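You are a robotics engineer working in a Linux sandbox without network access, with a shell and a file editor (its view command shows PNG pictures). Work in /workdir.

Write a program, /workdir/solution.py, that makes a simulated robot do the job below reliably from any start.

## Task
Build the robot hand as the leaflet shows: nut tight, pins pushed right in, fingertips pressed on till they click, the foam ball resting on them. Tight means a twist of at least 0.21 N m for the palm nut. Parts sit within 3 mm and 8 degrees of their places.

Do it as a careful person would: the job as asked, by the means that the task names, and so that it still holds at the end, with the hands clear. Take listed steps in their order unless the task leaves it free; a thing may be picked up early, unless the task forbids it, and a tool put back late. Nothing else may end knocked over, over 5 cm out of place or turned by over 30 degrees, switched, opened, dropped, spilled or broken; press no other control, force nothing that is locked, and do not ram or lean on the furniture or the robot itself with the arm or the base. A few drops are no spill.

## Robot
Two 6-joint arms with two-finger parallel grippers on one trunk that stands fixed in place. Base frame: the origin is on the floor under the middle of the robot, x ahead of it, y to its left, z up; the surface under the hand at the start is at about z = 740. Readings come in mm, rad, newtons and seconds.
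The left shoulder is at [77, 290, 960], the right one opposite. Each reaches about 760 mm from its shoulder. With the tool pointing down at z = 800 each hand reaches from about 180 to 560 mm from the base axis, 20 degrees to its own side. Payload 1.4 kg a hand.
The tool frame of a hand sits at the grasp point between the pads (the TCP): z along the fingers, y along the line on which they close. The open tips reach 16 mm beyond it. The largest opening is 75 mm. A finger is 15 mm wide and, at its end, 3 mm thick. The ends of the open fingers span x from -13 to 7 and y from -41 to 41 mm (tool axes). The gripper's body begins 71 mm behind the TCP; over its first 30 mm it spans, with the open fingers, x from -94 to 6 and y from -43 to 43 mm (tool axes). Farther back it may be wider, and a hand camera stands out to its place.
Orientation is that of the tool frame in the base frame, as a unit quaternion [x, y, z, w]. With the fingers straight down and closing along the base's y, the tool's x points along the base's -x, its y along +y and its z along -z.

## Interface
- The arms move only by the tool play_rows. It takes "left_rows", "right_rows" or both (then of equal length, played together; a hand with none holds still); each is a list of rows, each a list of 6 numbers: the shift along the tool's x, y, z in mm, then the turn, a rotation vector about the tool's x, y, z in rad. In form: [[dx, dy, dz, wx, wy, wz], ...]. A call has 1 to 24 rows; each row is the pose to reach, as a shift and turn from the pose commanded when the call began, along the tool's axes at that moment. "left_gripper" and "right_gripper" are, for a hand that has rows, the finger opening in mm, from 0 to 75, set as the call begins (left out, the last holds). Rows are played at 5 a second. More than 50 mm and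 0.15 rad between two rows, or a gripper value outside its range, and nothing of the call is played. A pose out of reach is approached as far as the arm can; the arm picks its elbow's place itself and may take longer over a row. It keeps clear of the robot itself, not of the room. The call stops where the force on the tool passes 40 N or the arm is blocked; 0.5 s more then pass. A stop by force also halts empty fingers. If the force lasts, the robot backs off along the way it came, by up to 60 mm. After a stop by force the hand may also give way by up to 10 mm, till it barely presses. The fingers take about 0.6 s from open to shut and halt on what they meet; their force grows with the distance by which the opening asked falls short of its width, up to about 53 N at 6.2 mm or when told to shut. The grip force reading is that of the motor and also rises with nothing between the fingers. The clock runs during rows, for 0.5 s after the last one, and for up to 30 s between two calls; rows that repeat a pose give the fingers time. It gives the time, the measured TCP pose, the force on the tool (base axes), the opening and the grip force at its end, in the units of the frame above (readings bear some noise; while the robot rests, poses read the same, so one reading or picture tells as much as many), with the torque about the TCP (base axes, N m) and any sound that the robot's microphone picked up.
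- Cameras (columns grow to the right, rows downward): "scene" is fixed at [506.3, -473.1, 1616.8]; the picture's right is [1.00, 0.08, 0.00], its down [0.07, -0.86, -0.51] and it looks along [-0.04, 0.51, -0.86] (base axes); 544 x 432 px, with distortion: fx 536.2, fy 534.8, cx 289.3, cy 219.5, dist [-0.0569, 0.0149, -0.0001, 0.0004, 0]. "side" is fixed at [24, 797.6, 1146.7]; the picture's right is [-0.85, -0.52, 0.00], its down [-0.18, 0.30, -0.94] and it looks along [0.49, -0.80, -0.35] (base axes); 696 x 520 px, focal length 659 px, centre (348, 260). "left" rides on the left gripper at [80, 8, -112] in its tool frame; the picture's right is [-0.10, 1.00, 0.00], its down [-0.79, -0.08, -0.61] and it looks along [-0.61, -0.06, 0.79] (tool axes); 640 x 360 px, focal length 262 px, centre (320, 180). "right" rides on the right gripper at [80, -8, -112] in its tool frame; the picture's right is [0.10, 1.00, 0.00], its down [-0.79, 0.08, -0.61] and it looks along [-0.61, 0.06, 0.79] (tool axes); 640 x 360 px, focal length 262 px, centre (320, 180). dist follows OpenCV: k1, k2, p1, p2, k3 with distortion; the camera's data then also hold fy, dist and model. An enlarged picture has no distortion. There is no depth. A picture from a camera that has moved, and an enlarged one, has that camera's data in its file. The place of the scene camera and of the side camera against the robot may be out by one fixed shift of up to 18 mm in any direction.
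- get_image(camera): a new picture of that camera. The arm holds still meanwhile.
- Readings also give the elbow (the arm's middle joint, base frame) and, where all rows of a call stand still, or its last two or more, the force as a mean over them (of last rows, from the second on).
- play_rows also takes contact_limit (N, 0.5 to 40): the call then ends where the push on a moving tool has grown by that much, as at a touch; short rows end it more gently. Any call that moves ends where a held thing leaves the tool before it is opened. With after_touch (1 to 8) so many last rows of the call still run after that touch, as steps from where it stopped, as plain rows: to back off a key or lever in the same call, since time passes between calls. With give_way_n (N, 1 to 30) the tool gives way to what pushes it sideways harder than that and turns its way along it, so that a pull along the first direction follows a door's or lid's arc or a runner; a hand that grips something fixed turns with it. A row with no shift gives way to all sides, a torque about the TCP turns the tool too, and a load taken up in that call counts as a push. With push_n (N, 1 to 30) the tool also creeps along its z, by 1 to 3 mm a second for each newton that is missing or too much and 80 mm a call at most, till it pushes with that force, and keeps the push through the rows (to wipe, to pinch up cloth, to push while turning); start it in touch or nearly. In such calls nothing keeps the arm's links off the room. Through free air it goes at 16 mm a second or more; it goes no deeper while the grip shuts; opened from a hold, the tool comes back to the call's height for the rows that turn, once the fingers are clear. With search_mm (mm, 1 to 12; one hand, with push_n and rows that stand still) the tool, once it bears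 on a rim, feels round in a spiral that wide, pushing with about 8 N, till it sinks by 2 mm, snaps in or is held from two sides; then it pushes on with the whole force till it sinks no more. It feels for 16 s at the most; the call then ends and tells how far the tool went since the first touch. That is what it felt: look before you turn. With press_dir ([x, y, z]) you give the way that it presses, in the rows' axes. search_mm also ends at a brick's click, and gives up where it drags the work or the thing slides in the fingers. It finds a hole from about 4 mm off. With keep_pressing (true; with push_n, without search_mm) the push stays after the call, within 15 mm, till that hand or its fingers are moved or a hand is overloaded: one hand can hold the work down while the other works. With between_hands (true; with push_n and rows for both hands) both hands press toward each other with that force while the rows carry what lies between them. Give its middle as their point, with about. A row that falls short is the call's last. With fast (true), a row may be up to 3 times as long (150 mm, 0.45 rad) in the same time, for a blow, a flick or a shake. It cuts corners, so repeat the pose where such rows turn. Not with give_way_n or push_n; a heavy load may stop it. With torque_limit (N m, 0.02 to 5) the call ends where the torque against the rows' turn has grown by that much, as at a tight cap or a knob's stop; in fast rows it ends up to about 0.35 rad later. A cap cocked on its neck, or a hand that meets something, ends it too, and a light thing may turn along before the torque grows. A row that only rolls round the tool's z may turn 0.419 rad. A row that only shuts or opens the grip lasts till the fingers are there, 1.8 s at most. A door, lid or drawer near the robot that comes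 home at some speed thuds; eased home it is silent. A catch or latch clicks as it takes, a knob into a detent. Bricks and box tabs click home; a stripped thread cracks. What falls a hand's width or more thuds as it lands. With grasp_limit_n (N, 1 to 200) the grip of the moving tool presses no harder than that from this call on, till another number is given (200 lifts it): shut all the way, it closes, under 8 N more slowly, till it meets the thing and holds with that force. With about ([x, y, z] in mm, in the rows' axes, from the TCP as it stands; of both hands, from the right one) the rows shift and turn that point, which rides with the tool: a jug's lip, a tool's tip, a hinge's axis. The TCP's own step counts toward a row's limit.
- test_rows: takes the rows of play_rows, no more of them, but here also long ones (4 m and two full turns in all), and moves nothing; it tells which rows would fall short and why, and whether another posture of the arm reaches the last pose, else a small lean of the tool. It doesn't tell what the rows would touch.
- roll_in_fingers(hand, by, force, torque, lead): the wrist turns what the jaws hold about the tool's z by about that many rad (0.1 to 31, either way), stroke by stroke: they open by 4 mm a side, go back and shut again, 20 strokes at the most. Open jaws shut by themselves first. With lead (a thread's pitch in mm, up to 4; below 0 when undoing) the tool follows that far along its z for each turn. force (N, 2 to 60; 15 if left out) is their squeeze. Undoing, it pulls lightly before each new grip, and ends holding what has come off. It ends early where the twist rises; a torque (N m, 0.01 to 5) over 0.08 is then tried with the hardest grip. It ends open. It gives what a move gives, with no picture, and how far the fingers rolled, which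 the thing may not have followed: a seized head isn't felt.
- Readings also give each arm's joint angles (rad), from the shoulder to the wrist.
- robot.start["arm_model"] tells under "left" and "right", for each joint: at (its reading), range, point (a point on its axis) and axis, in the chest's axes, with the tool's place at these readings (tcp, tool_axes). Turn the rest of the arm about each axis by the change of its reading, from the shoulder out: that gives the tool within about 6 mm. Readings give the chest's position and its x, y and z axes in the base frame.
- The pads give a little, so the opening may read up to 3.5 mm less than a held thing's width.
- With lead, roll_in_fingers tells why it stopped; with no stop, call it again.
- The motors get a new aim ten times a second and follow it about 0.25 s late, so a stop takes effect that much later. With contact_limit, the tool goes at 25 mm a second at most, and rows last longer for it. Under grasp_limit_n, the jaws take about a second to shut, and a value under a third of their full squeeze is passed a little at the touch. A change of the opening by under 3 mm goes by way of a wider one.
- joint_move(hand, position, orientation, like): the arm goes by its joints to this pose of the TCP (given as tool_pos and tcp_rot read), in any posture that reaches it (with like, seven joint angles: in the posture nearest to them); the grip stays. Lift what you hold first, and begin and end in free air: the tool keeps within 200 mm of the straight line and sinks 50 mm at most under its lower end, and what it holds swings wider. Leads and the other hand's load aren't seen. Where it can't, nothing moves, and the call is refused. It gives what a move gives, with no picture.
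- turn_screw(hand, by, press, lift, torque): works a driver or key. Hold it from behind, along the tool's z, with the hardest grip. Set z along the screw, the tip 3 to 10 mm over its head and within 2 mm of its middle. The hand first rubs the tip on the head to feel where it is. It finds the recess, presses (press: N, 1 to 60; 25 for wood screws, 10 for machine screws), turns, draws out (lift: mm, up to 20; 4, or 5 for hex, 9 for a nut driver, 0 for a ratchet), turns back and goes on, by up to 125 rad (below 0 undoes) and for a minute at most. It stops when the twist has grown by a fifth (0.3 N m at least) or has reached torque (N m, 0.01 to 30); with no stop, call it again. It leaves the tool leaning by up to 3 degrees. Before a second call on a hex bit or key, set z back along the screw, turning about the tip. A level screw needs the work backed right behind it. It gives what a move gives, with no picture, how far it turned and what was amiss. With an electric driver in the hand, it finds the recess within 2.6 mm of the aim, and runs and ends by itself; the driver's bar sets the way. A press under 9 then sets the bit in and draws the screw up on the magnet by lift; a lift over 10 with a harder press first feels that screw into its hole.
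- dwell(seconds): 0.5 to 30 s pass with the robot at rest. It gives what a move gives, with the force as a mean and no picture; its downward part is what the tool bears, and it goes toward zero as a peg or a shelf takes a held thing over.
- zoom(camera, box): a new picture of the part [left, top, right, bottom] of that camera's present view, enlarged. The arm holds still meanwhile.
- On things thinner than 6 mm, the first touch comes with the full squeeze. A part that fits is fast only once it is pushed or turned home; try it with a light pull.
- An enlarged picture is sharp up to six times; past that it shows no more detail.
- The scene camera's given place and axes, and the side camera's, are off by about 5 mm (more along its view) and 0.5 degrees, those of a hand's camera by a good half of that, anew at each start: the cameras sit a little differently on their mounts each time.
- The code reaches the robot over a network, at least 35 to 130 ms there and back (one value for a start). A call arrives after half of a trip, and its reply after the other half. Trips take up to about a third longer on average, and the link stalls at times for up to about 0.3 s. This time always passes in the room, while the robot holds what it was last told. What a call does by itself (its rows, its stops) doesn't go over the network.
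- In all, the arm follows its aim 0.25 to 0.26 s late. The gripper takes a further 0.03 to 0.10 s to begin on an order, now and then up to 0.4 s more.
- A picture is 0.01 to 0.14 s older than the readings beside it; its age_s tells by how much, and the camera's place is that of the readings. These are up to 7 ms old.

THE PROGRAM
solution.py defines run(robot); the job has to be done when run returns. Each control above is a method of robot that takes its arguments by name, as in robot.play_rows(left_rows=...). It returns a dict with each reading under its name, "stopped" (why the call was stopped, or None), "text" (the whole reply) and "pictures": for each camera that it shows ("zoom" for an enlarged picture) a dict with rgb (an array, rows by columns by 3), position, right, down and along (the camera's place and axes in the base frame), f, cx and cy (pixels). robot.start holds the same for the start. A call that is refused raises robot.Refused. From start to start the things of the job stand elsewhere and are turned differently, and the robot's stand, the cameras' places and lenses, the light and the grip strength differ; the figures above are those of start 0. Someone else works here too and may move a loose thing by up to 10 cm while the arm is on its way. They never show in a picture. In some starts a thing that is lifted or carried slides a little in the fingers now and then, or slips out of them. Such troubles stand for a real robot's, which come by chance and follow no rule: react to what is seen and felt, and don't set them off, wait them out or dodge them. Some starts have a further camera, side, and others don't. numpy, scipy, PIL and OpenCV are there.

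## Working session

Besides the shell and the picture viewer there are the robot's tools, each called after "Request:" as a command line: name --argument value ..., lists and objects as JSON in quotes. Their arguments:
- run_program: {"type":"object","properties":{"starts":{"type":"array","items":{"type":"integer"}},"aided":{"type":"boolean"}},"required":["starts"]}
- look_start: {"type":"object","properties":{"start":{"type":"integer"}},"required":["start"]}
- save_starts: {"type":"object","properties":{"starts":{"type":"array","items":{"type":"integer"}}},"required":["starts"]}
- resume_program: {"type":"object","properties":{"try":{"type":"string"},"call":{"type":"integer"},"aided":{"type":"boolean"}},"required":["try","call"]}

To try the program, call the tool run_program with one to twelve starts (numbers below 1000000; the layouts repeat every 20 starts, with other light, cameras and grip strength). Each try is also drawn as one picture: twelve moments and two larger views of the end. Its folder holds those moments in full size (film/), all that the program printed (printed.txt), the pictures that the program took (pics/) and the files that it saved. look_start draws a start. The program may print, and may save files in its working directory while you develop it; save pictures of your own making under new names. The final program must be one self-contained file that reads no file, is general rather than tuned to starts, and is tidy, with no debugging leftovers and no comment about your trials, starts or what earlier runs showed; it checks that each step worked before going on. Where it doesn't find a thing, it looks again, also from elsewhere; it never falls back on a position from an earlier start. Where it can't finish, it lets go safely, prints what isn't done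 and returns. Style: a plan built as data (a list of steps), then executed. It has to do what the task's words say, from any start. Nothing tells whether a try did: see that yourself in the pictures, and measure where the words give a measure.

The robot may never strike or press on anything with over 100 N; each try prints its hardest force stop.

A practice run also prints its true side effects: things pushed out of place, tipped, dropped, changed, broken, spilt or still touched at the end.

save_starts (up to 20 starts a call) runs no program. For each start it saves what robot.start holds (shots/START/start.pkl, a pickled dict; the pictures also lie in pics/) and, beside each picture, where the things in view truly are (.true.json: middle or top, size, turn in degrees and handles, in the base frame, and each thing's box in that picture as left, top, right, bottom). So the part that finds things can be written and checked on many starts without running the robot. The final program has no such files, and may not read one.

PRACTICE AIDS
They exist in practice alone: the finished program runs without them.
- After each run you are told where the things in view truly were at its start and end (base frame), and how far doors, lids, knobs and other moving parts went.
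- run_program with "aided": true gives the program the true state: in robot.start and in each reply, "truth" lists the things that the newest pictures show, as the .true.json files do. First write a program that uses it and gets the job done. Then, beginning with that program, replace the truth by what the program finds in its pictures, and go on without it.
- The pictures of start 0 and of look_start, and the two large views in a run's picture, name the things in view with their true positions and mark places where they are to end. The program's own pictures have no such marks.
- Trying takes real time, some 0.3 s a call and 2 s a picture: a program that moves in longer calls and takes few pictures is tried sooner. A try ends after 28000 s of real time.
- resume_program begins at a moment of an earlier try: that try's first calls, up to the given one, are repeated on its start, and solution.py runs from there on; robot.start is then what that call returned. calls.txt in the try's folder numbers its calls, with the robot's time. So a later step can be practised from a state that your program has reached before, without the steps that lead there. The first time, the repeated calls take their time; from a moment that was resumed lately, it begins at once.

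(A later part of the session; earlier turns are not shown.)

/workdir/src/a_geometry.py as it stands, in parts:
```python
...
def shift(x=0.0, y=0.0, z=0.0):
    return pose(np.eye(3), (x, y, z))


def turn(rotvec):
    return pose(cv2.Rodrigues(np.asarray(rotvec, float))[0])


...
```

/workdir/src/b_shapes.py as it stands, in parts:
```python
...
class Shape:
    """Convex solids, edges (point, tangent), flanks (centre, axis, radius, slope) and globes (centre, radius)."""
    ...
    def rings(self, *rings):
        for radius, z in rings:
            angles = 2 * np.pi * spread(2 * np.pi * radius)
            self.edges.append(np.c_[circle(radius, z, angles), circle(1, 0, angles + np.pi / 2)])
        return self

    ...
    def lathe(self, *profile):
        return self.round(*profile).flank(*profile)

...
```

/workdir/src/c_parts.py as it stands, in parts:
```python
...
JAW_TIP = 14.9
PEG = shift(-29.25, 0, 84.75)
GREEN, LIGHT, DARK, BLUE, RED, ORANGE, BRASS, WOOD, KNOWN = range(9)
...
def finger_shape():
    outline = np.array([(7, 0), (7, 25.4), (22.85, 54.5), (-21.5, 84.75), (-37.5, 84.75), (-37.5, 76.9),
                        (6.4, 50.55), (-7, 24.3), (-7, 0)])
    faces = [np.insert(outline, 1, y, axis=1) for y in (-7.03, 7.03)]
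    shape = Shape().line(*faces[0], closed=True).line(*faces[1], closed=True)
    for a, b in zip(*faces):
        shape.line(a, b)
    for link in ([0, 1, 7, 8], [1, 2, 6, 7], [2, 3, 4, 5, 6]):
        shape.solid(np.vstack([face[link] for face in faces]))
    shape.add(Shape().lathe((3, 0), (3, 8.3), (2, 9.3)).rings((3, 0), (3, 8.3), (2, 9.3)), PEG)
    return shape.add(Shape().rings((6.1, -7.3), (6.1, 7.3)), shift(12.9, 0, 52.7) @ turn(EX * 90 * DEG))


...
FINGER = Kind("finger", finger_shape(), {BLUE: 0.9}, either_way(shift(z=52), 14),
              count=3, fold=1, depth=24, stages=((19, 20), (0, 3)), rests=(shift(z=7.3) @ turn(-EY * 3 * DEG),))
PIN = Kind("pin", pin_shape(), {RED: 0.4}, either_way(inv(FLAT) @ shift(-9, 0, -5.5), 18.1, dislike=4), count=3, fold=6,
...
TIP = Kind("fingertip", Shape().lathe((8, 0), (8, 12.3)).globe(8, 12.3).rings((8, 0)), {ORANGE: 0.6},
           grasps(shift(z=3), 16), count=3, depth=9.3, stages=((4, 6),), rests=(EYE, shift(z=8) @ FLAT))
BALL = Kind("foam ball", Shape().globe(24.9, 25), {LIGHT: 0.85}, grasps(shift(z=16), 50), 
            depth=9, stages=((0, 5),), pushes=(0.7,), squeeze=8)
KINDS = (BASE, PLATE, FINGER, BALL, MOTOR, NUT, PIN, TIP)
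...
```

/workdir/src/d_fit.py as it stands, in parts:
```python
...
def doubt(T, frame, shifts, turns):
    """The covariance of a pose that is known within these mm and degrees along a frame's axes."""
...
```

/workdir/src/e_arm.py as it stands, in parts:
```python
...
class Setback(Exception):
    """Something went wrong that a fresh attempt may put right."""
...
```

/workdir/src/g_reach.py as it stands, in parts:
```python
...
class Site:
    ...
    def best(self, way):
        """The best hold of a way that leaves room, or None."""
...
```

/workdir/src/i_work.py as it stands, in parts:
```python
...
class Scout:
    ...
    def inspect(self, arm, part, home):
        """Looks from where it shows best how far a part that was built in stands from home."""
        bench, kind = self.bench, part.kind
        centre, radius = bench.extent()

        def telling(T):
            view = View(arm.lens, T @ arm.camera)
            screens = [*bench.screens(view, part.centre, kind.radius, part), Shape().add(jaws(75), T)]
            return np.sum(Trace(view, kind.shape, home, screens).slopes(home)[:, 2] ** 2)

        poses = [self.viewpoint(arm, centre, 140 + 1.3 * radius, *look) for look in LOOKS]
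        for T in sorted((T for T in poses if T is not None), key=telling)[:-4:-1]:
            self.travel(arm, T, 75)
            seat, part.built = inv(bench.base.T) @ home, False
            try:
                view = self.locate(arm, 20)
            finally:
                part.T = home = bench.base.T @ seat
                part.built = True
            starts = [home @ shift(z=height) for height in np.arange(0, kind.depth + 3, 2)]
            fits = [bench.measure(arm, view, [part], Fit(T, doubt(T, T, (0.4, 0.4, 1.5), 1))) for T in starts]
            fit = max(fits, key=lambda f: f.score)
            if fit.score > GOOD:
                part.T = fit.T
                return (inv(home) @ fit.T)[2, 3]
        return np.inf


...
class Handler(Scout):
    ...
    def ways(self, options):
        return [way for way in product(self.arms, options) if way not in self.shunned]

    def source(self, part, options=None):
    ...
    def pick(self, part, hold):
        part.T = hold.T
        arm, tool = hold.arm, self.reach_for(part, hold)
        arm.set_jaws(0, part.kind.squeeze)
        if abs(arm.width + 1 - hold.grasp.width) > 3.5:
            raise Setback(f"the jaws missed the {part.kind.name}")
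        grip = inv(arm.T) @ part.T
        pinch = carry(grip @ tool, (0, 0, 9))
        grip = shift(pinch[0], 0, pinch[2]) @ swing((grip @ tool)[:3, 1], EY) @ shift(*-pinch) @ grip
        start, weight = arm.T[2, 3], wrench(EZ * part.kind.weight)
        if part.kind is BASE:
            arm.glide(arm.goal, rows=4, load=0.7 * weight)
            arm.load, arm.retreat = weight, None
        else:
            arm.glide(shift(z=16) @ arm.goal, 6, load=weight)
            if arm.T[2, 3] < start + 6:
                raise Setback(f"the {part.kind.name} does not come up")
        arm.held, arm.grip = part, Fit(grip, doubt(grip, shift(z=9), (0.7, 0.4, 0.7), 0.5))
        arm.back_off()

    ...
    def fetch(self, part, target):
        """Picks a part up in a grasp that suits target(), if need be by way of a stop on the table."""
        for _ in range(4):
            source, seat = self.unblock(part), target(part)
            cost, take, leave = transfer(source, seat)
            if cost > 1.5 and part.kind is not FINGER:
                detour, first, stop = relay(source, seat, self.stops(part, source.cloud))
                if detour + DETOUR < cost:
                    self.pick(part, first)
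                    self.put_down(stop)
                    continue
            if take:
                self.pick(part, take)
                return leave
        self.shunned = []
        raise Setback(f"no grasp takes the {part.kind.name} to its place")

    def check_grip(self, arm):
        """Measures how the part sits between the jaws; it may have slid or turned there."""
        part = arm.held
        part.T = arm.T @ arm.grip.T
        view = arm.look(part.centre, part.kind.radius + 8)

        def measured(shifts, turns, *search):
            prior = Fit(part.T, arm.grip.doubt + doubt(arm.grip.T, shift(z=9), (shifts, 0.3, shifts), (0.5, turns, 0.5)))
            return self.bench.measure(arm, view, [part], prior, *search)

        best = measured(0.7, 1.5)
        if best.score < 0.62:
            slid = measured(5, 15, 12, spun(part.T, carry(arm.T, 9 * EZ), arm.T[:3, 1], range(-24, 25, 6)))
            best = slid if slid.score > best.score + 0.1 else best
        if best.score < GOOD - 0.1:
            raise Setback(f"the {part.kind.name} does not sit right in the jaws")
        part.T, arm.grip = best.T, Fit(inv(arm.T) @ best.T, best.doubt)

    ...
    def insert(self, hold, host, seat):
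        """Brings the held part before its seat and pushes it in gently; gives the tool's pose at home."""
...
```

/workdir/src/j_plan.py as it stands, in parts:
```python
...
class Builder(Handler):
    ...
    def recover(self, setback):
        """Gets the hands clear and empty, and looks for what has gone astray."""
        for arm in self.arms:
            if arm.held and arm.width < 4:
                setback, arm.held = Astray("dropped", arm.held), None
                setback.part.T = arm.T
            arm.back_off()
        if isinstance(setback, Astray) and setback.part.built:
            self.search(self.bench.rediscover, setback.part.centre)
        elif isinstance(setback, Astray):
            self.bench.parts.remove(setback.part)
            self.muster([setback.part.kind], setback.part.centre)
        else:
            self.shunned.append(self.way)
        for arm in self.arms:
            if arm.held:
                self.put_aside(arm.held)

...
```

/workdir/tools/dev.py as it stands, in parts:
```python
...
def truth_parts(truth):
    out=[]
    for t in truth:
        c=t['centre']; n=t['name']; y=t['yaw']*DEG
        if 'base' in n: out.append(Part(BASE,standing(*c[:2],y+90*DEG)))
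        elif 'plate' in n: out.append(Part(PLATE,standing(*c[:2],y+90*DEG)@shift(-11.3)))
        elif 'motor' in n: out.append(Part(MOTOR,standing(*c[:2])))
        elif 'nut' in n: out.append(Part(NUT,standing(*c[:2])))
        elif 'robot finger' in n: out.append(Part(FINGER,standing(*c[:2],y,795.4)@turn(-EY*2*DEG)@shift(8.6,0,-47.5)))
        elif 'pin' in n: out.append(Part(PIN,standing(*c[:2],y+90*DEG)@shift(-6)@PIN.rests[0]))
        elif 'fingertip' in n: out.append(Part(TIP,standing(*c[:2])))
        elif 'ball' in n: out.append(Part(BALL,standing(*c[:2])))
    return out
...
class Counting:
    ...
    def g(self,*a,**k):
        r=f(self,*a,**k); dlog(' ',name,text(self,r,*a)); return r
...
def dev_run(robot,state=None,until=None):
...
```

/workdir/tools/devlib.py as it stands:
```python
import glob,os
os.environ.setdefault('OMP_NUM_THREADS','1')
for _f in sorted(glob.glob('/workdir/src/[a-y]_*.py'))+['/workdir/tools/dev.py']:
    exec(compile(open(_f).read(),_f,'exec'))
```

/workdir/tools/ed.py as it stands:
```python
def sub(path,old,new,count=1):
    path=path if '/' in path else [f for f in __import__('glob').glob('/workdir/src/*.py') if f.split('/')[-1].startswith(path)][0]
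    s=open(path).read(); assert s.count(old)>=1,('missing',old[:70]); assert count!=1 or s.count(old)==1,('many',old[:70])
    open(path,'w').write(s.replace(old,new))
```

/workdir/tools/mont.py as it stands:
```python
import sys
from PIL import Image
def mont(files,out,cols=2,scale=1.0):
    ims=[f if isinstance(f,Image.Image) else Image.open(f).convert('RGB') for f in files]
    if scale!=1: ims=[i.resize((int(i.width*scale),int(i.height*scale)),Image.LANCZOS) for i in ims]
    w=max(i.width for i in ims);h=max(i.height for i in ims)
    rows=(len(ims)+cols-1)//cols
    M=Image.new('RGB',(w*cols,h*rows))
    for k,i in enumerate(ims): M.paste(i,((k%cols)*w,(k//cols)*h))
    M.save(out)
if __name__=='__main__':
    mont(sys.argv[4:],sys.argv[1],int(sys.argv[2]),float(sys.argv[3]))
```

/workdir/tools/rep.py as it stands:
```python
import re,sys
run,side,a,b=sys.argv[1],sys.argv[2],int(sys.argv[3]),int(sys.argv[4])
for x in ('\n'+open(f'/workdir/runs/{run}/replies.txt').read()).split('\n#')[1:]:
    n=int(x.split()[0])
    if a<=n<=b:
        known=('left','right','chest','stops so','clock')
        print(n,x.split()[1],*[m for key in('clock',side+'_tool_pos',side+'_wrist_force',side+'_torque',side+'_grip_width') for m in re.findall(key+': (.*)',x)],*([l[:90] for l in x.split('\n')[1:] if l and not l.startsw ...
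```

View /workdir/v/a.png

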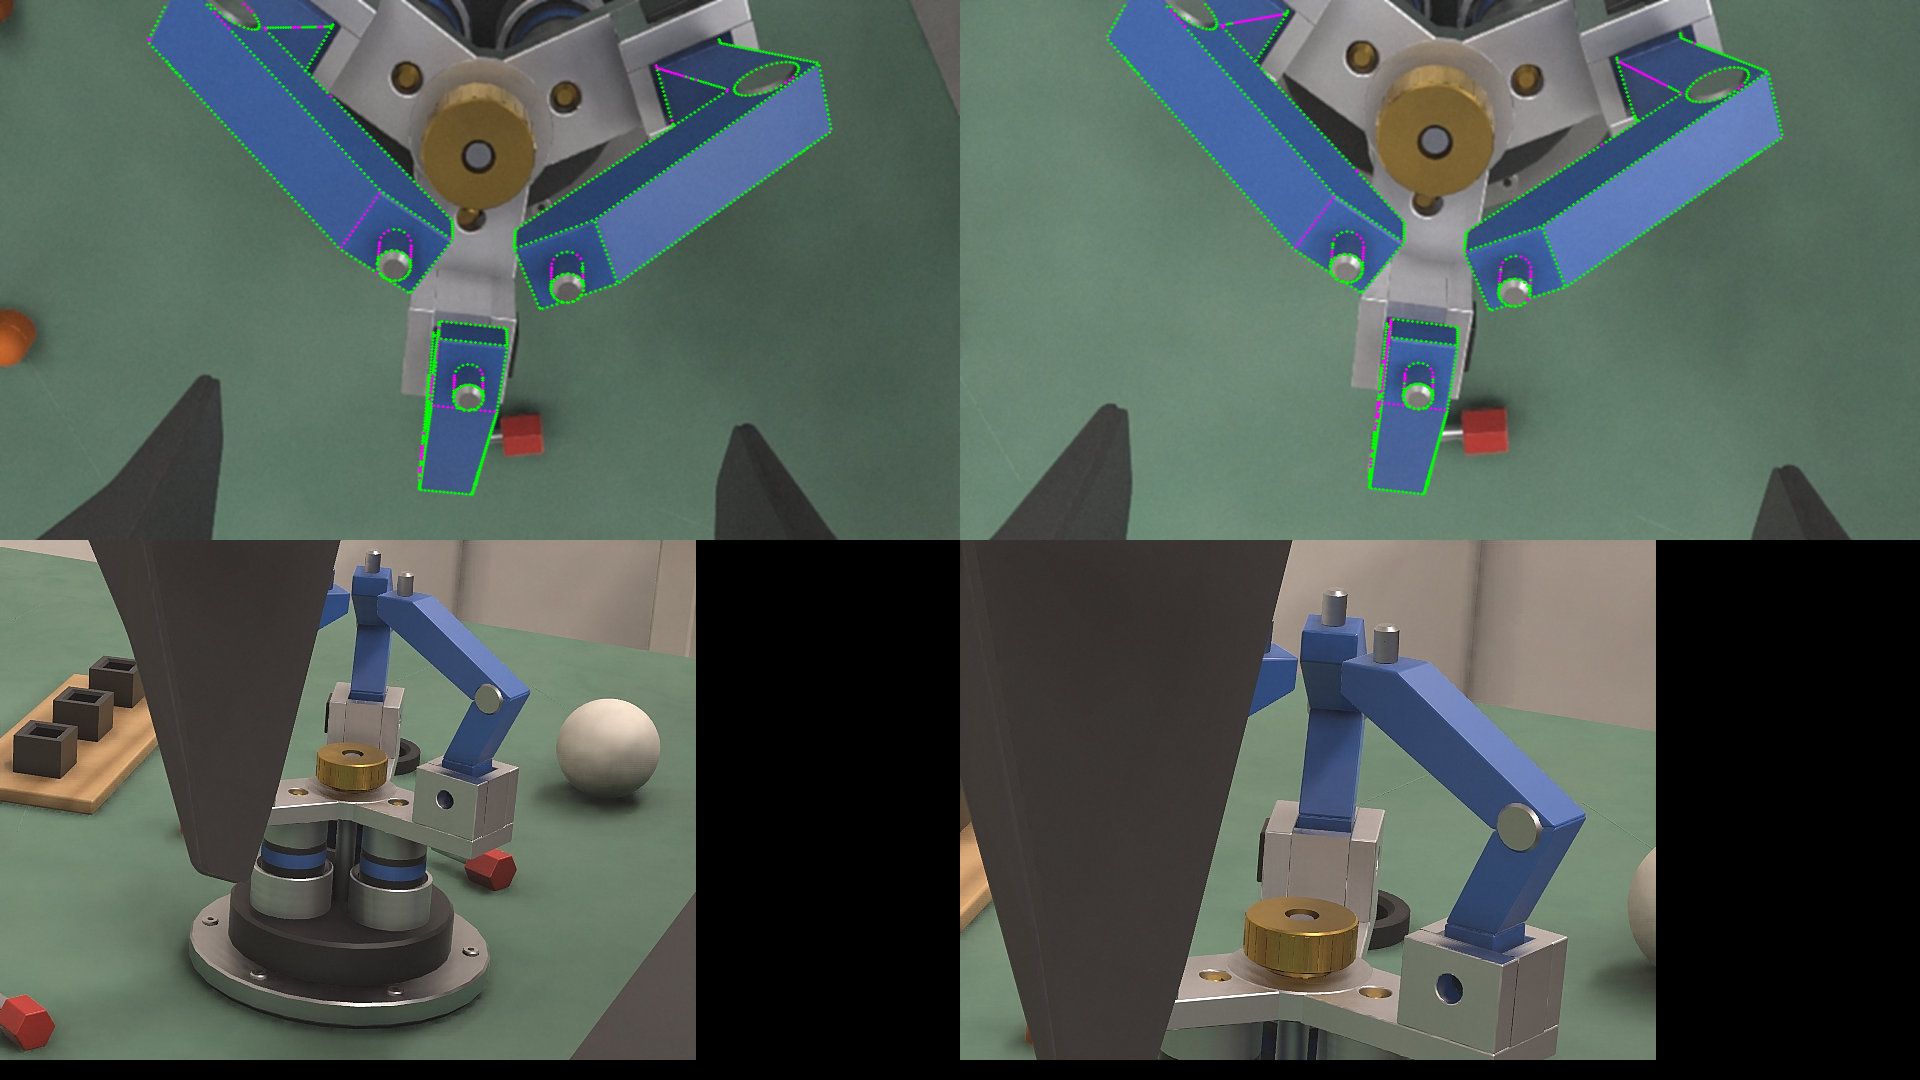

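```bash
cd /workdir && python - <<'EOF'
import sys; sys.path.insert(0,'tools')
from ed import sub
sub('c_','PEG = shift(-29.25, 0, 84.75)','PEG = shift(-31.95, 0, 86.35)')
sub('c_','''[(7, 0), (7, 25.4), (22.85, 54.5), (-21.5, 84.75), (-37.5, 84.75), (-37.5, 76.9),
                        (6.4, 50.55), (-7, 24.3), (-7, 0)]''','''[(7, 0), (7, 26.6), (21.6, 56.6), (-24.2, 86.35), (-39.9, 86.35), (-39.9, 78.65),
                        (5.05, 52.7), (-7, 26), (-7, 0)]''')
sub('c_','(-7.03, 7.03)','(-6.97, 6.97)')
sub('c_','Shape().lathe((3, 0), (3, 8.3), (2, 9.3)).rings((3, 0), (3, 8.3), (2, 9.3))','Shape().lathe((2.95, 0), (2.95, 8.15), (2, 9)).rings((2.95, 0), (2.95, 8.15))')
sub('c_','shift(12.9, 0, 52.7)','shift(12, 0, 55)')
sub('c_','rests=(shift(z=7.3) @ turn(-EY * 3 * DEG),)','rests=(shift(z=8) @ turn(-EY * 2 * DEG),)')
sub('c_','depth=9.3, stages','depth=9, stages')
sub('/workdir/tools/dev.py','shift(8.6,0,-47.5)','shift(9.2,0,-47.5)')
EOF
python tools/rep.py 019_start0 left 727 745; tail -5 runs/019_start0/calls.txt; cat runs/019_start0/printed.txt | tail; ls runs/019_start0/ runs/019_start0/film
```

```text
727 zoom
728 play_rows 1155.8 [251.8, -113.2, 848.3] [0.5, -1.1, 1.0] [-0.01, 0.03, -0.03] 17.0
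729 play_rows 1159.8 [331.9, 40.4, 981.6] [0.4, -1.3, 0.7] [0.0, 0.01, -0.03] 17.0
730 play_rows 1163.4 [342.2, 126.9, 829.0] [-0.1, 0.5, -0.6] [0.0, 0.02, 0.01] 0.0 heard: thud stopped in row 13 (left hand): the held thing left the tool; the commanded pose is now the
731 play_rows 1165.4 [316.1, 146.5, 955.6] [-0.4, -0.1, -0.3] [0.03, -0.03, -0.03] 75.0
732 zoom
733 zoom
734 zoom
735 zoom
736 play_rows 1174.9 [91.9, 553.2, 1046.0] [-1.1, -1.0, -0.4] [0.01, -0.05, 0.0] 75.0
732 1165.5 s zoom
733 1165.7 s zoom
734 1165.8 s zoom
735 1165.9 s zoom
736 1174.9 s play_rows
put the first pin on the palm plate: the pin does not sit right in the jaws
put the second pin on the palm plate: the pin is not where it was
put the second pin on the palm plate: the pin does not sit right in the jaws
put the second pin on the palm plate: the pin does not sit right in the jaws
put the second pin on the palm plate: no grasp takes the pin to its place
put the second pin on the palm plate: the pin does not sit right in the jaws
put the second pin on the palm plate: the left arm stopped in row 13 (left hand): the held thing left the tool; the commanded pose is now the measured one
put the second pin on the palm plate: no grasp takes the pin to its place
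FAILED at put the second pin on the palm plate
runs/019_start0/:
calls.txt
dev.txt
film
film.png
fit
pics
printed.txt
replies.pkl
replies.txt
solution.py
state_588.pkl
state_606.pkl

runs/019_start0/film:
00_772s.png
01_814s.png
02_857s.png
03_857s.png
04_904s.png
05_954s.png
06_1004s.png
07_1058s.png
08_1115s.png
09_1115s.png
10_1175s.png
11_1175s.png
```

```bash
cd /workdir && python - <<'EOF'
import sys; sys.path.insert(0,'tools')
from ed import sub
sub('i_','''        return [way for way in product(self.arms, options) if way not in self.shunned]
''','''        """Each (arm, grasp); those that went wrong in this step are liked less."""
        return [(arm, replace(grasp, cost=grasp.cost + 0.6 * sum(a is arm and g.tool is grasp.tool for a, g in self.shunned)))
                for arm, grasp in product(self.arms, options)]
''')
sub('i_','''        self.shunned = []
        raise Setback(f"no grasp''','''        raise Setback(f"no grasp''')
sub('j_','''        else:
            self.shunned.append(self.way)''','''        elif self.way:
            self.shunned.append(self.way)''')
sub('i_','(0.7, 0.4, 0.7), 0.5))','(0.7, 0.4, 0.7), 1))')
sub('i_','''        best = measured(0.7, 1.5)
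''','''        best = measured(0.7, 1.5)
        if best.count < 25:
            return
''')
sub('i_','Fit(T, doubt(T, T, (0.4, 0.4, 1.5), 1))) for T in starts]','Fit(T, doubt(T, T, (0.5, 0.5, 1.5), 2))) for T in starts]')
EOF
cat > solution.py <<'EOF'
import sys; sys.path.insert(0,'/workdir/tools')
from devlib import *
def run(robot): dev_run(robot,'017_start0/state_471.pkl')
EOF
cat > tools/log.sh <<'EOF'
#!/bin/bash
# compact view of a run's log: of several fits to one picture only the best is shown
python - "$@" <<'PY'
import sys,re
out=[]
for l in open(f'/workdir/runs/{sys.argv[1]}/dev.txt'):
    m=re.match(r'  fit \d+ (c\d+) t=\d+ . (.*) s=([\d.]+)',l)
    if m and out and out[-1][0]==m.group(1,2):
        if float(m[3])>out[-1][1]: out[-1]=(m.group(1,2),float(m[3]),l)
    else: out.append((m and m.group(1,2),m and float(m[3]),l))
for o in out: print(re.sub(r'  +',' ',o[2].rstrip()).replace('[ ','[').replace(' ]',']')[:170])
PY
EOF
chmod +x tools/log.sh
```

```text
(no output)
```

Request:
resume_program --try "017_start0" --call 471

```text
start 0: the program ran to its end; ended at 2111 s after 764 calls; force stops 0; side effects: none; picture: runs/021_start0/film.png
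truly, at the start (base frame, mm): wrist base middle [560.0, 70.0, 787.0], turned -113.0 degrees; palm plate middle [326.0, 248.0, 755.0], turned 83.0 degrees; finger motor middle [504.0, 244.0, 764.0], turned 129.0 degrees; robot finger middle [526.0, -141.0, 795.0], turned 10.0 degrees; knuckle pin middle [338.0, 3.0, 748.0], turned -55.0 degrees; finger motor middle [309.0, 103.0, 764.0], turned -2.0 degrees; robot finger middle [536.0, -200.0, 795.0], turned 10.0 degrees; knuckle pin middle [290.0, -61.0, 748.0], turned -111.0 degrees; finger motor middle [538.0, 376.0, 764.0], turned -88.0 degrees; robot finger middle [546.0, -259.0, 795.0], turned 10.0 degrees; knuckle pin middle [314.0, -139.0, 748.0], turned -114.0 degrees; small foam ball middle [291.0, -276.0, 765.0], turned -91.0 degrees; fingertip middle [536.0, -41.0, 750.0], turned 130.0 degrees; fingertip middle [442.0, -119.0, 750.0], turned 89.0 degrees; fingertip middle [328.0, -187.0, 750.0], turned -76.0 degrees; palm nut middle [418.0, 434.0, 747.0], turned 75.0 degrees
truly, at the end (base frame, mm): wrist base middle [328.0, -16.0, 787.0], turned -164.0 degrees; palm plate middle [318.0, -13.0, 827.0], turned 76.0 degrees; finger motor middle [334.0, -37.0, 794.0], turned 82.0 degrees; robot finger middle [357.0, 16.0, 867.0], turned 46.0 degrees; knuckle pin middle [332.0, -69.0, 832.0], turned -74.0 degrees; finger motor middle [344.0, 1.0, 794.0], turned -47.0 degrees; robot finger middle [339.0, -56.0, 867.0], turned -74.0 degrees; knuckle pin middle [279.0, 7.0, 832.0], turned 166.0 degrees; finger motor middle [306.0, -10.0, 794.0], turned -112.0 degrees; robot finger middle [287.0, -5.0, 867.0], turned 166.0 degrees; knuckle pin middle [372.0, 16.0, 833.0], turned 46.0 degrees; small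 foam ball middle [291.0, -276.0, 765.0], turned -91.0 degrees; fingertip middle [311.0, -11.0, 915.0], turned 89.0 degrees; fingertip middle [332.0, -32.0, 915.0], turned 167.0 degrees; fingertip middle [585.0, 134.0, 748.0], turned 106.0 degrees; palm nut middle [328.0, -16.0, 827.0], turned -18.0 degrees
put the second pin on the palm plate: the pin is not where it was
push the third pin right in: the third pin is not right in
put the third fingertip on the third finger: the fingertip does not go in
put the third fingertip on the third finger: the right arm stopped in row 2 (right hand): the arm was blocked; the commanded pose is now the measured one
put the third fingertip on the third finger: the hand that is being built is not where it was
put the third fingertip on the third finger: the hand that is being built is not where it was
put the third fingertip on the third finger: the hand that is being built is not where it was
put the third fingertip on the third finger: the hand that is being built is not where it was
put the third fingertip on the third finger: the hand that is being built is not where it was
FAILED at put the third fingertip on the third finger
```

```bash
cd /workdir; tools/log.sh 021_start0 | grep -v 'fit.*pin' | cut -c1-150
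```

```text
 pick pin l lean 0 open 38 cost 0.00 w=17.2 at [407.9 117.6]
 put_down l lean 0 open 38 cost 0.01 at [284. 119.2] yaw -60
 pick pin r lean 0 open 38 cost 0.02 w=17.2 at [284.7 118.2]
 fit 7 c509 t=833 r wrist base+5 s=0.67 n=133 d=[2. -1.3 -0.5] r=[-0.3 0.2 -0.5] z=-0.5 tilt=[0.2 0.3]
 fit 10 c512 t=835 r palm plate+5 s=0.43 n=31 d=[-0.3 -0.4 0.3] r=[0. -0. 0.2] z=71.6 tilt=[0.3 0.3]
 press c518 aim 24 True at 22.8 side=[-0.5 0.1 -0.8] push 1.2 F=[0.8, 1.4, -0.4]
 press c520 aim 15 True at 11.4 side=[-1. 0.2 -1.3] push 1.2 F=[1.4, 3.3, 0.7]
 press c522 aim 1 True at 2.2 side=[0. -0. -0.8] push 1.2 F=[0.4, 1.4, -0.4]
 insert r lean 0 open 38 cost 0.13 off=[1.6 2.8 -0.4] load=[-0.3 -1.2 0.] F=[0.4, 1.4, -0.4]
 fit 12 c528 t=856 r wrist base+5 s=0.56 n=193 d=[-2.1 0.2 1.1] r=[0. -0.1 0.5] z=1.1 tilt=[-0.1 -0.]
 inspect pin 4.81
=== saved after put the first pin on the palm plate t=856 cpu=5 528
 fit 29 c531 t=864 r wrist base+6 s=0.84 n=103 d=[-0.4 1.3 -1.6] r=[-0. 0.3 0.2] z=-1.6 tilt=[0.3 0.]
 fit 30 c534 t=867 r wrist base+6 s=0.78 n=85 d=[-0.2 -0.3 -2.1] r=[-0. 0.4 -0.2] z=-2.1 tilt=[0.4 0.]
 fit 31 c545 t=888 r wrist base+5 s=0.57 n=188 d=[0.6 -0.7 0.6] r=[-0. -0.1 -0.3] z=0.6 tilt=[-0.1 0.]
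 inspect pin 0.77
=== saved after push the first pin right in t=888 cpu=6 545
 pick pin r lean 0 open 38 cost 0.00 w=17.2 at [387.1 -162.5]
 put_down r lean 0 open 38 cost 0.02 at [434. 3.1] yaw 90
!!! setback the pin is not where it was sight < reach_for < pick < g < fetch < mount < work
 pick pin l lean 0 open 38 cost 0.03 w=17.0 at [490.4 73.3]
 fit 57 c592 t=964 l wrist base+6 s=0.69 n=163 d=[1.2 -0.3 -1.4] r=[-0.8 -0.4 -0.1] z=-1.4 tilt=[-0.4 0.8]
 fit 59 c596 t=967 l palm plate+6 s=0.65 n=33 d=[2.1 0.2 0.7] r=[0.1 0.3 0.] z=71.0 tilt=[-0.1 0.7]
 press c601 aim 24 True at 19.7 side=[-0.3 0.9 -1.9] push 1.2 F=[0.1, 0.3, -1.4]
 press c603 aim 15 True at 12.2 side=[-0.5 1.7 -1.6] push 1.2 F=[-0.8, 0.9, -2.3]
 press c605 aim 1 True at 1.3 side=[-0.5 1.7 -1.2] push 1.2 F=[-0.8, -1.3, -2.6]
 insert l lean 0 open 38 cost 0.23 off=[-1. 1.5 -1.5] load=[1.2 0.3 -0.] F=[-0.8, -1.3, -2.6]
 fit 61 c612 t=994 l wrist base+6 s=0.66 n=180 d=[1.1 0.7 -0.5] r=[-0.5 -0.4 0.6] z=-0.5 tilt=[-0.4 0.5]
 inspect pin 1.96
=== saved after put the second pin on the palm plate t=994 cpu=16 612
 fit 78 c614 t=1000 l wrist base+7 s=0.83 n=75 d=[-0.7 -1.8 -0.6] r=[0. -0. -0.5] z=-0.6 tilt=[-0. -0.]
 fit 79 c617 t=1002 l wrist base+7 s=0.82 n=88 d=[-0.2 0.2 -0.2] r=[-0.3 -0.1 -0.1] z=-0.2 tilt=[-0.1 0.3]
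 fit 80 c624 t=1018 l wrist base+6 s=0.67 n=189 d=[0.9 1. -0.3] r=[-0.5 -0.3 0.4] z=-0.3 tilt=[-0.3 0.5]
 inspect pin 1.13
=== saved after push the second pin right in t=1018 cpu=18 624
 pick pin r lean 11 open 38 cost 0.19 w=17.2 at [304.3 -128.8]
 fit 101 c643 t=1056 r wrist base+7 s=0.55 n=306 d=[-1.9 0.1 1.2] r=[-0. -0.7 -0.2] z=1.2 tilt=[-0.7 0.]
 fit 103 c647 t=1058 r palm plate+7 s=0.61 n=143 d=[0.3 0.1 0.3] r=[0. 0.3 -0.1] z=73.2 tilt=[-0.3 0.]
 press c655 aim 24 False at 26.7 side=[1. 1.1 2.6] push 2.5 F=[2.4, -3.1, -0.6]
 fit 106 c658 t=1076 r wrist base+7 s=0.65 n=231 d=[1.2 -1.4 0.7] r=[-0.2 -0.2 0.1] z=0.7 tilt=[-0.2 0.2]
 fit 108 c662 t=1079 r palm plate+7 s=0.60 n=143 d=[-0.4 0.9 0.5] r=[0.1 -0.1 -0.2] z=72.9 tilt=[-0.2 0.2]
 press c666 aim 24 True at 20.5 side=[-0.3 -0.3 -0.] push 1.2 F=[-0.2, 0.3, -1.3]
 press c668 aim 15 True at 11.5 side=[-0.5 -0.6 0.] push 1.2 F=[0.6, 0.2, -1.2]
 press c670 aim 1 True at -0.2 side=[-0.2 -0.2 -0.6] push 1.2 F=[2.3, -0.3, 0.3]
 insert r lean 11 open 38 cost 0.24 off=[-1. 0.3 -0.5] load=[-0.9 0.8 -0.] F=[2.3, -0.3, 0.3]
 fit 110 c677 t=1100 r wrist base+7 s=0.57 n=179 d=[-0.4 1.5 -0.7] r=[-0.2 -0.2 0.3] z=-0.7 tilt=[-0.2 0.2]
 inspect pin 1.87
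=== saved after put the third pin on the palm plate t=1100 cpu=22 677
 fit 127 c679 t=1106 r wrist base+8 s=0.64 n=117 d=[1.9 -1.5 -0.6] r=[-0. 0. -0.1] z=-0.6 tilt=[0. 0.]
 fit 128 c682 t=1108 r wrist base+8 s=0.71 n=70 d=[-0.7 -0.7 0.2] r=[0.1 0.2 -0.3] z=0.2 tilt=[0.2 -0.1]
 fit 129 c692 t=1125 r wrist base+7 s=0.56 n=178 d=[-1.4 2.1 -0.5] r=[-0.1 -0.2 0.2] z=-0.5 tilt=[-0.2 0.1]
 inspect pin 1.23
!!! setback the third pin is not right in clamp < work
 fit 146 c697 t=1142 l wrist base+8 s=0.78 n=88 d=[0.8 -2.3 -0.9] r=[-0.1 -0.4 -0.2] z=-0.9 tilt=[-0.4 0.1]
 fit 147 c700 t=1144 l wrist base+8 s=0.72 n=69 d=[0.2 0.1 -0.9] r=[0.1 -0. 0.2] z=-0.9 tilt=[-0. -0.1]
 fit 148 c709 t=1166 l wrist base+7 s=0.71 n=184 d=[1.9 2.8 -1.] r=[-0. -0.2 -0.3] z=-1.0 tilt=[-0.2 0.]
 inspect pin 0.44
=== saved after push the third pin right in t=1166 cpu=28 709
 fit 165 c714 t=1183 r fingertip s=0.90 n=86 d=[1.5 1.6 1.6] r=[0.2 -0.5 -0.2] z=1.5 tilt=[-0.6 -0.5]
 fit 166 c717 t=1185 r fingertip s=0.91 n=84 d=[-0.4 0. 0.8] r=[0.2 -0.3 -1.6] z=2.3 tilt=[-0.9 -0.7]
 pick fingertip r lean 22 open 36 cost 0.07 w=14.6 at [531.4 -33.1]
 fit 167 c724 t=1194 r fingertip* s=0.95 n=42 d=[-0.7 0.3 -0.7] r=[-0.2 -0.3 0.] z=200.7 tilt=[3.7 0.1]
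 fit 168 c725 t=1194 r wrist base+8 s=0.66 n=190 d=[-2.1 -1.9 -0.3] r=[-0.3 -0.3 -0.1] z=-0.3 tilt=[-0.3 0.3]
 fit 169 c728 t=1197 r fingertip* s=0.96 n=42 d=[-0.2 0.1 0.1] r=[0.2 -0. -0.] z=185.6 tilt=[4. 0.4]
 fit 170 c729 t=1197 r finger s=0.16 n=176 d=[0.2 0.3 0.1] r=[0. -0.3 0.4] z=78.9 tilt=[3.5 0.4]
 press c737 aim 4 False at 9.4 side=[3.3 1.7 -0.2] push 4.0 F=[1.0, -0.6, 4.9]
 fit 171 c739 t=1215 r fingertip* s=0.96 n=42 d=[-0.1 0. 0.4] r=[-0.1 -0.5 0.] z=197.9 tilt=[2.7 0.4]
 fit 172 c740 t=1215 r wrist base+8 s=0.66 n=183 d=[1.2 -1.5 -0.5] r=[-0.2 -0.4 -0.] z=-0.5 tilt=[-0.4 0.2]
 fit 173 c743 t=1217 r fingertip* s=0.96 n=42 d=[-0.3 -0. 0.2] r=[0.2 0.3 -0.] z=184.9 tilt=[3.7 -0.1]
 fit 174 c744 t=1217 r finger s=0.17 n=178 d=[-0.4 0.7 -0.9] r=[-0.2 0.1 0.5] z=77.7 tilt=[3.7 0.6]
 press c752 aim 4 False at 9.6 side=[0.5 -0.5 -0.] push 4.0 F=[0.2, -0.9, 4.5]
 fit 175 c754 t=1236 r fingertip* s=0.96 n=42 d=[-1.1 0.6 -0.5] r=[0. 0.2 0.] z=195.2 tilt=[4.1 0.5]
 fit 176 c755 t=1236 r wrist base+8 s=0.68 n=188 d=[0.2 -0.1 -0.3] r=[-0.3 -0.5 -0.1] z=-0.3 tilt=[-0.5 0.3]
 fit 177 c757 t=1237 r fingertip* s=0.95 n=42 d=[-0.2 0.3 0.2] r=[0.2 0.2 -0.] z=184.2 tilt=[4.3 0.5]
 fit 178 c758 t=1237 r finger s=0.81 n=147 d=[-1.7 -1.3 0.] r=[0.7 -0.7 0.3] z=78.7 tilt=[2.9 -0.3]
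 press c767 aim 4 True at 5.3 side=[0.8 -0.1 -0.] push 4.0 F=[0.8, -1.1, 3.7]
 fit 179 c768 t=1254 r fingertip* s=0.96 n=42 d=[-0.1 0.2 0.4] r=[0.1 -0.4 0.] z=169.0 tilt=[1.8 -0.1]
 insert r lean 22 open 36 cost 0.13 off=[1.2 0. 5.5] load=[-0.2 0. -4.] F=[0.8, -1.1, 3.7]
 call 770 play_rows None {'heard': 'snap'}
 fit 180 c782 t=1270 r wrist base+8 s=0.61 n=227 d=[-0.2 1.3 0.8] r=[0.3 -0.5 -0.1] z=0.8 tilt=[-0.5 -0.3]
 fit 181 c782 t=1270 r fingertip s=0.96 n=52 d=[-1.1 0.5 0.7] r=[-0.4 -0.9 0.] z=164.5 tilt=[2.7 0.3]
 inspect fingertip 0.84
=== saved after put the first fingertip on the first finger t=1270 cpu=31 782
 fit 187 c784 t=1274 r fingertip s=0.89 n=86 d=[2.6 1.1 1.4] r=[-0.1 -0.7 -0.2] z=1.2 tilt=[-0.6 -0.3]
 fit 188 c787 t=1276 r fingertip s=0.90 n=84 d=[-0.3 -0.6 0.8] r=[0.1 0.1 -2.2] z=1.9 tilt=[-0.6 -0.4]
 pick fingertip r lean 11 open 36 cost 0.02 w=15.0 at [437.3 -110.6]
 fit 189 c796 t=1288 r fingertip* s=0.89 n=38 d=[1.2 1. 0.3] r=[-0. 0.1 -0.2] z=207.1 tilt=[-1. 2.4]
 fit 190 c797 t=1288 r wrist base+8 s=0.61 n=191 d=[-0.6 1.5 0.5] r=[0. 0.1 0.4] z=0.5 tilt=[0.1 -0.]
 fit 191 c801 t=1291 r fingertip* s=0.93 n=38 d=[1.1 1. -0.1] r=[0.5 -0.1 -0.1] z=187.3 tilt=[-0.6 2.3]
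 fit 192 c802 t=1291 r finger s=0.82 n=138 d=[0.6 -0.6 -1.5] r=[0.1 0.2 0.9] z=80.5 tilt=[-0.5 2.5]
 press c808 aim 4 True at 5.7 side=[-1.4 -0.9 0.] push 2.0 F=[-0.2, 0.8, 3.5]
 fit 193 c809 t=1298 r fingertip* s=0.92 n=38 d=[1.1 0.7 -0.] r=[0.3 -0. -0.] z=170.7 tilt=[-0.8 2.4]
 insert r lean 11 open 36 cost 0.05 off=[-0.5 0.2 5.5] load=[0. -0.1 -2.] F=[-0.2, 0.8, 3.5]
 call 811 play_rows None {'heard': 'snap'}
 fit 194 c823 t=1314 r wrist base+8 s=0.59 n=188 d=[0.7 -1.8 -0.6] r=[0.2 0. -0.2] z=-0.6 tilt=[0. -0.2]
 fit 195 c823 t=1314 r fingertip s=0.95 n=22 d=[0.2 -0.2 0.1] r=[-0.3 -0.1 0.] z=164.4 tilt=[-0.7 2.8]
 inspect fingertip 0.14
=== saved after put the second fingertip on the second finger t=1314 cpu=33 823
 fit 201 c825 t=1318 r fingertip s=0.89 n=87 d=[3.8 -0.9 0.9] r=[0.4 -0.9 -0.1] z=0.7 tilt=[-1. -0.6]
 fit 202 c828 t=1321 r fingertip s=0.89 n=85 d=[-0.3 -0.7 1.2] r=[0.1 -0. -3.9] z=1.9 tilt=[-1.1 -0.6]
 pick fingertip r lean 11 open 36 cost 0.02 w=14.7 at [323.4 -179.3]
 fit 203 c836 t=1331 r fingertip* s=0.94 n=36 d=[0.1 -0.1 -0.2] r=[0.2 -0.1 -0.] z=204.6 tilt=[-2.1 -2.6]
 fit 204 c837 t=1331 r wrist base+8 s=0.67 n=54 d=[-1.6 0.9 1.5] r=[0.3 0.5 0.3] z=1.5 tilt=[0.5 -0.3]
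 fit 205 c842 t=1335 r fingertip* s=0.94 n=36 d=[0.6 0.4 0.4] r=[0. -0. -0.] z=184.5 tilt=[-1.7 -2.4]
 fit 206 c843 t=1335 r finger s=0.54 n=90 d=[-0.2 0.7 0.4] r=[-0.6 0.9 0.6] z=81.2 tilt=[-0.8 -1.9]
 press c852 aim 4 False at 7.7 side=[0.7 0.4 0.] push 4.0 F=[-0.4, -0.4, 6.2]
 fit 207 c854 t=1354 r fingertip* s=0.94 n=36 d=[0.5 0.1 0.2] r=[0.1 -0.1 -0.] z=193.5 tilt=[-0.9 -1.8]
 fit 208 c855 t=1354 r wrist base+8 s=0.65 n=43 d=[0.9 -0.5 0.5] r=[-0.2 0. -0.7] z=0.5 tilt=[0. 0.2]
 fit 209 c860 t=1358 r fingertip* s=0.93 n=36 d=[0.4 0.2 0.3] r=[0.1 -0.3 -0.] z=179.8 tilt=[-2.7 -2.4]
 fit 210 c861 t=1358 r finger s=0.36 n=118 d=[-2.2 0.5 -0.9] r=[0.9 1.1 0.6] z=78.3 tilt=[-1. -2.7]
 press c870 aim 4 False at 10.5 side=[0.8 0.4 0.] push 3.9 F=[-1.4, -1.0, 9.2]
 fit 211 c872 t=1377 r fingertip* s=0.94 n=36 d=[0.2 0.2 -0.] r=[-0. -0.1 -0.] z=184.4 tilt=[-2.2 -1.9]
 fit 212 c873 t=1377 r wrist base+8 s=0.61 n=40 d=[-0.8 -1.7 1.9] r=[0.3 1.4 0.3] z=1.9 tilt=[1.4 -0.3]
 fit 213 c878 t=1381 r fingertip* s=0.94 n=36 d=[0.2 -0. 0.3] r=[0.4 -0.5 -0.] z=174.5 tilt=[-1.4 -2.9]
 fit 214 c879 t=1381 r finger s=0.23 n=108 d=[0.7 0.5 0.2] r=[1.5 1.7 -0.3] z=79.0 tilt=[1.1 -3.6]
 press c888 aim 4 False at 11.8 side=[1.3 1.6 0.1] push 3.8 F=[-1.7, -1.4, 15.4]
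!!! setback the fingertip does not go in insert < g < mount < work
 fit 215 c892 t=1405 r fingertip* s=0.94 n=36 d=[-0.8 0.5 -0.2] r=[-0.4 0.1 -0.] z=69.5 tilt=[-0.4 0.2]
 put_down r lean 0 open 36 cost 0.00 at [392. -117.] yaw 30
 fit 216 c900 t=1416 r fingertip s=0.90 n=85 d=[1.5 -0.9 1.5] r=[0.3 -0.5 -0.1] z=1.5 tilt=[-0.5 -0.3]
 fit 217 c903 t=1418 r fingertip s=0.90 n=84 d=[-0.2 -0.3 0.1] r=[0.1 -0.2 -0.1] z=1.6 tilt=[-0.7 -0.4]
 pick fingertip r lean 22 open 36 cost 0.07 w=14.6 at [393.1 -116.7]
 fit 218 c910 t=1429 r fingertip* s=0.95 n=44 d=[0.6 0.2 0.4] r=[0.5 -0.8 -0.] z=196.1 tilt=[-2.3 -3.6]
 fit 219 c911 t=1429 r wrist base+8 s=0.61 n=65 d=[-2.9 2. 1.3] r=[-0.5 2.4 1.8] z=1.3 tilt=[2.4 0.5]
 fit 220 c916 t=1433 r fingertip* s=0.91 n=44 d=[0.5 0.2 0.4] r=[0.3 -0.3 0.] z=173.7 tilt=[-2.4 -3.1]
 fit 221 c917 t=1433 r finger s=0.08 n=38 d=[-0.6 -0.3 -0.3] r=[0.3 -0.4 -0.1] z=74.0 tilt=[0.2 -1.5]
 press c923 aim 4 True at 1.6 side=[14.9 12.7 0.1] push 1.8 F=[0.3, 0.5, 8.0]
 fit 222 c924 t=1440 r fingertip* s=0.87 n=17 d=[0.9 0.3 0.8] r=[-0.1 0.3 0.] z=154.6 tilt=[-4.4 -5.2]
 insert r lean 22 open 36 cost 0.08 off=[18. 15. 2.1] load=[-0. 0. -1.8] F=[0.3, 0.5, 8.0]
 call 933 play_rows stopped in row 2 (right hand): the arm was blocked; the commanded pose is now the measured one {}
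!!! setback the right arm stopped in row 2 (right hand): the arm was blocked; the commanded pose is now the measured one play < follow < glide < click
 call 935 play_rows None {'heard': 'thud'}
 fit 223 c939 t=1456 r wrist base+8 s=0.30 n=97 d=[8.9 -6.6 -1.4] r=[-0. 0.1 -8.7] z=-1.4 tilt=[0.1 -0.]
!!! setback the hand that is being built is not where it was locate < inspect < g < offset < mount < work
 fit 224 c998 t=1588 r wrist base+8 s=0.41 n=66 d=[8.8 -11.5 -0.6] r=[-0.8 -0.1 -12.7] z=-0.6 tilt=[0. 0.8]
 fit 225 c998 t=1588 r fingertip s=0.00 n=0 d=[0. 0. 0.] r=[0. -0. -0.] z=120.5 tilt=[-0.1 0.1]
 fit 231 c1000 t=1592 r wrist base+8 s=0.25 n=114 d=[0.3 14.5 -1.2] r=[0.1 0.2 -5.7] z=-1.2 tilt=[0.2 -0.1]
!!! setback the hand that is being built is not where it was locate < inspect < g < offset < mount < work
 fit 232 c1059 t=1722 r wrist base+8 s=0.12 n=201 d=[1.7 0.3 -1.9] r=[0.9 -0.3 -0.9] z=-1.9 tilt=[-0.3 -0.9]
!!! setback the hand that is being built is not where it was locate < inspect < g < offset < mount < work
 fit 233 c1118 t=1856 r wrist base+8 s=0.11 n=208 d=[1.5 1. -1.1] r=[0.2 -0.2 -1.2] z=-1.1 tilt=[-0.2 -0.2]
!!! setback the hand that is being built is not where it was locate < inspect < g < offset < mount < work
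 fit 234 c1177 t=1981 r wrist base+8 s=0.11 n=207 d=[0.6 0.6 -1.] r=[0.8 -0.2 -2.6] z=-1.0 tilt=[-0.3 -0.8]
!!! setback the hand that is being built is not where it was locate < inspect < g < offset < mount < work
```

```bash
cd /workdir && for r in 013_start20 013_start21 013_start22 013_start23 013_start25 013_start31 015_start0 015_start10 017_start0 017_start5 019_start0 021_start0; do echo $r $(ls -l --time-style=+%T runs/$r/fit/*.jpg | awk '{print $6}' | sed -n '1p;$p') $(ls runs/$r/pics/*.png | wc -l) $(tail -1 runs/$r/calls.txt); done; ls -l --time-style=+%T runs/021_start0/state* runs/017_start0/state* -tr | awk '{print $6,$7}'; python tools/mont.py v/m.jpg 3 0.6 runs/021_start0/fit/{168,170,174,178,204,206,210,214,221}.jpg
```

```text
013_start20 04:39:43 04:41:19 64 90 95.9 s zoom
013_start21 04:40:25 04:41:50 64 90 93.1 s zoom
013_start22 04:40:18 04:41:42 64 90 88.9 s zoom
013_start23 04:40:58 04:42:16 64 90 90.5 s zoom
013_start25 04:40:58 04:42:15 64 91 91.8 s zoom
013_start31 04:40:25 04:41:48 64 90 97.3 s zoom
015_start0 05:11:50 05:16:17 54 209 315.4 s play_rows
015_start10 05:11:48 05:18:05 66 267 385.8 s play_rows
017_start0 05:31:05 05:49:26 336 774 1084.3 s play_rows
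017_start5 05:31:03 05:31:09 21 28 42.1 s zoom
019_start0 06:18:11 06:25:37 59 736 1174.9 s play_rows
021_start0 06:32:32 07:06:48 330 1235 2111.4 s play_rows
05:30:44 runs/017_start0/state_23.pkl
05:32:21 runs/017_start0/state_54.pkl
05:34:38 runs/017_start0/state_117.pkl
05:35:53 runs/017_start0/state_144.pkl
05:36:40 runs/017_start0/state_173.pkl
05:37:25 runs/017_start0/state_204.pkl
05:38:12 runs/017_start0/state_231.pkl
05:39:19 runs/017_start0/state_271.pkl
05:40:05 runs/017_start0/state_297.pkl
05:45:18 runs/017_start0/state_384.pkl
05:46:17 runs/017_start0/state_413.pkl
05:47:07 runs/017_start0/state_440.pkl
05:47:59 runs/017_start0/state_471.pkl
06:33:51 runs/021_start0/state_528.pkl
06:34:31 runs/021_start0/state_545.pkl
06:36:38 runs/021_start0/state_612.pkl
06:37:07 runs/021_start0/state_624.pkl
06:38:47 runs/021_start0/state_677.pkl
06:40:00 runs/021_start0/state_709.pkl
06:44:47 runs/021_start0/state_782.pkl
06:46:46 runs/021_start0/state_823.pkl
```

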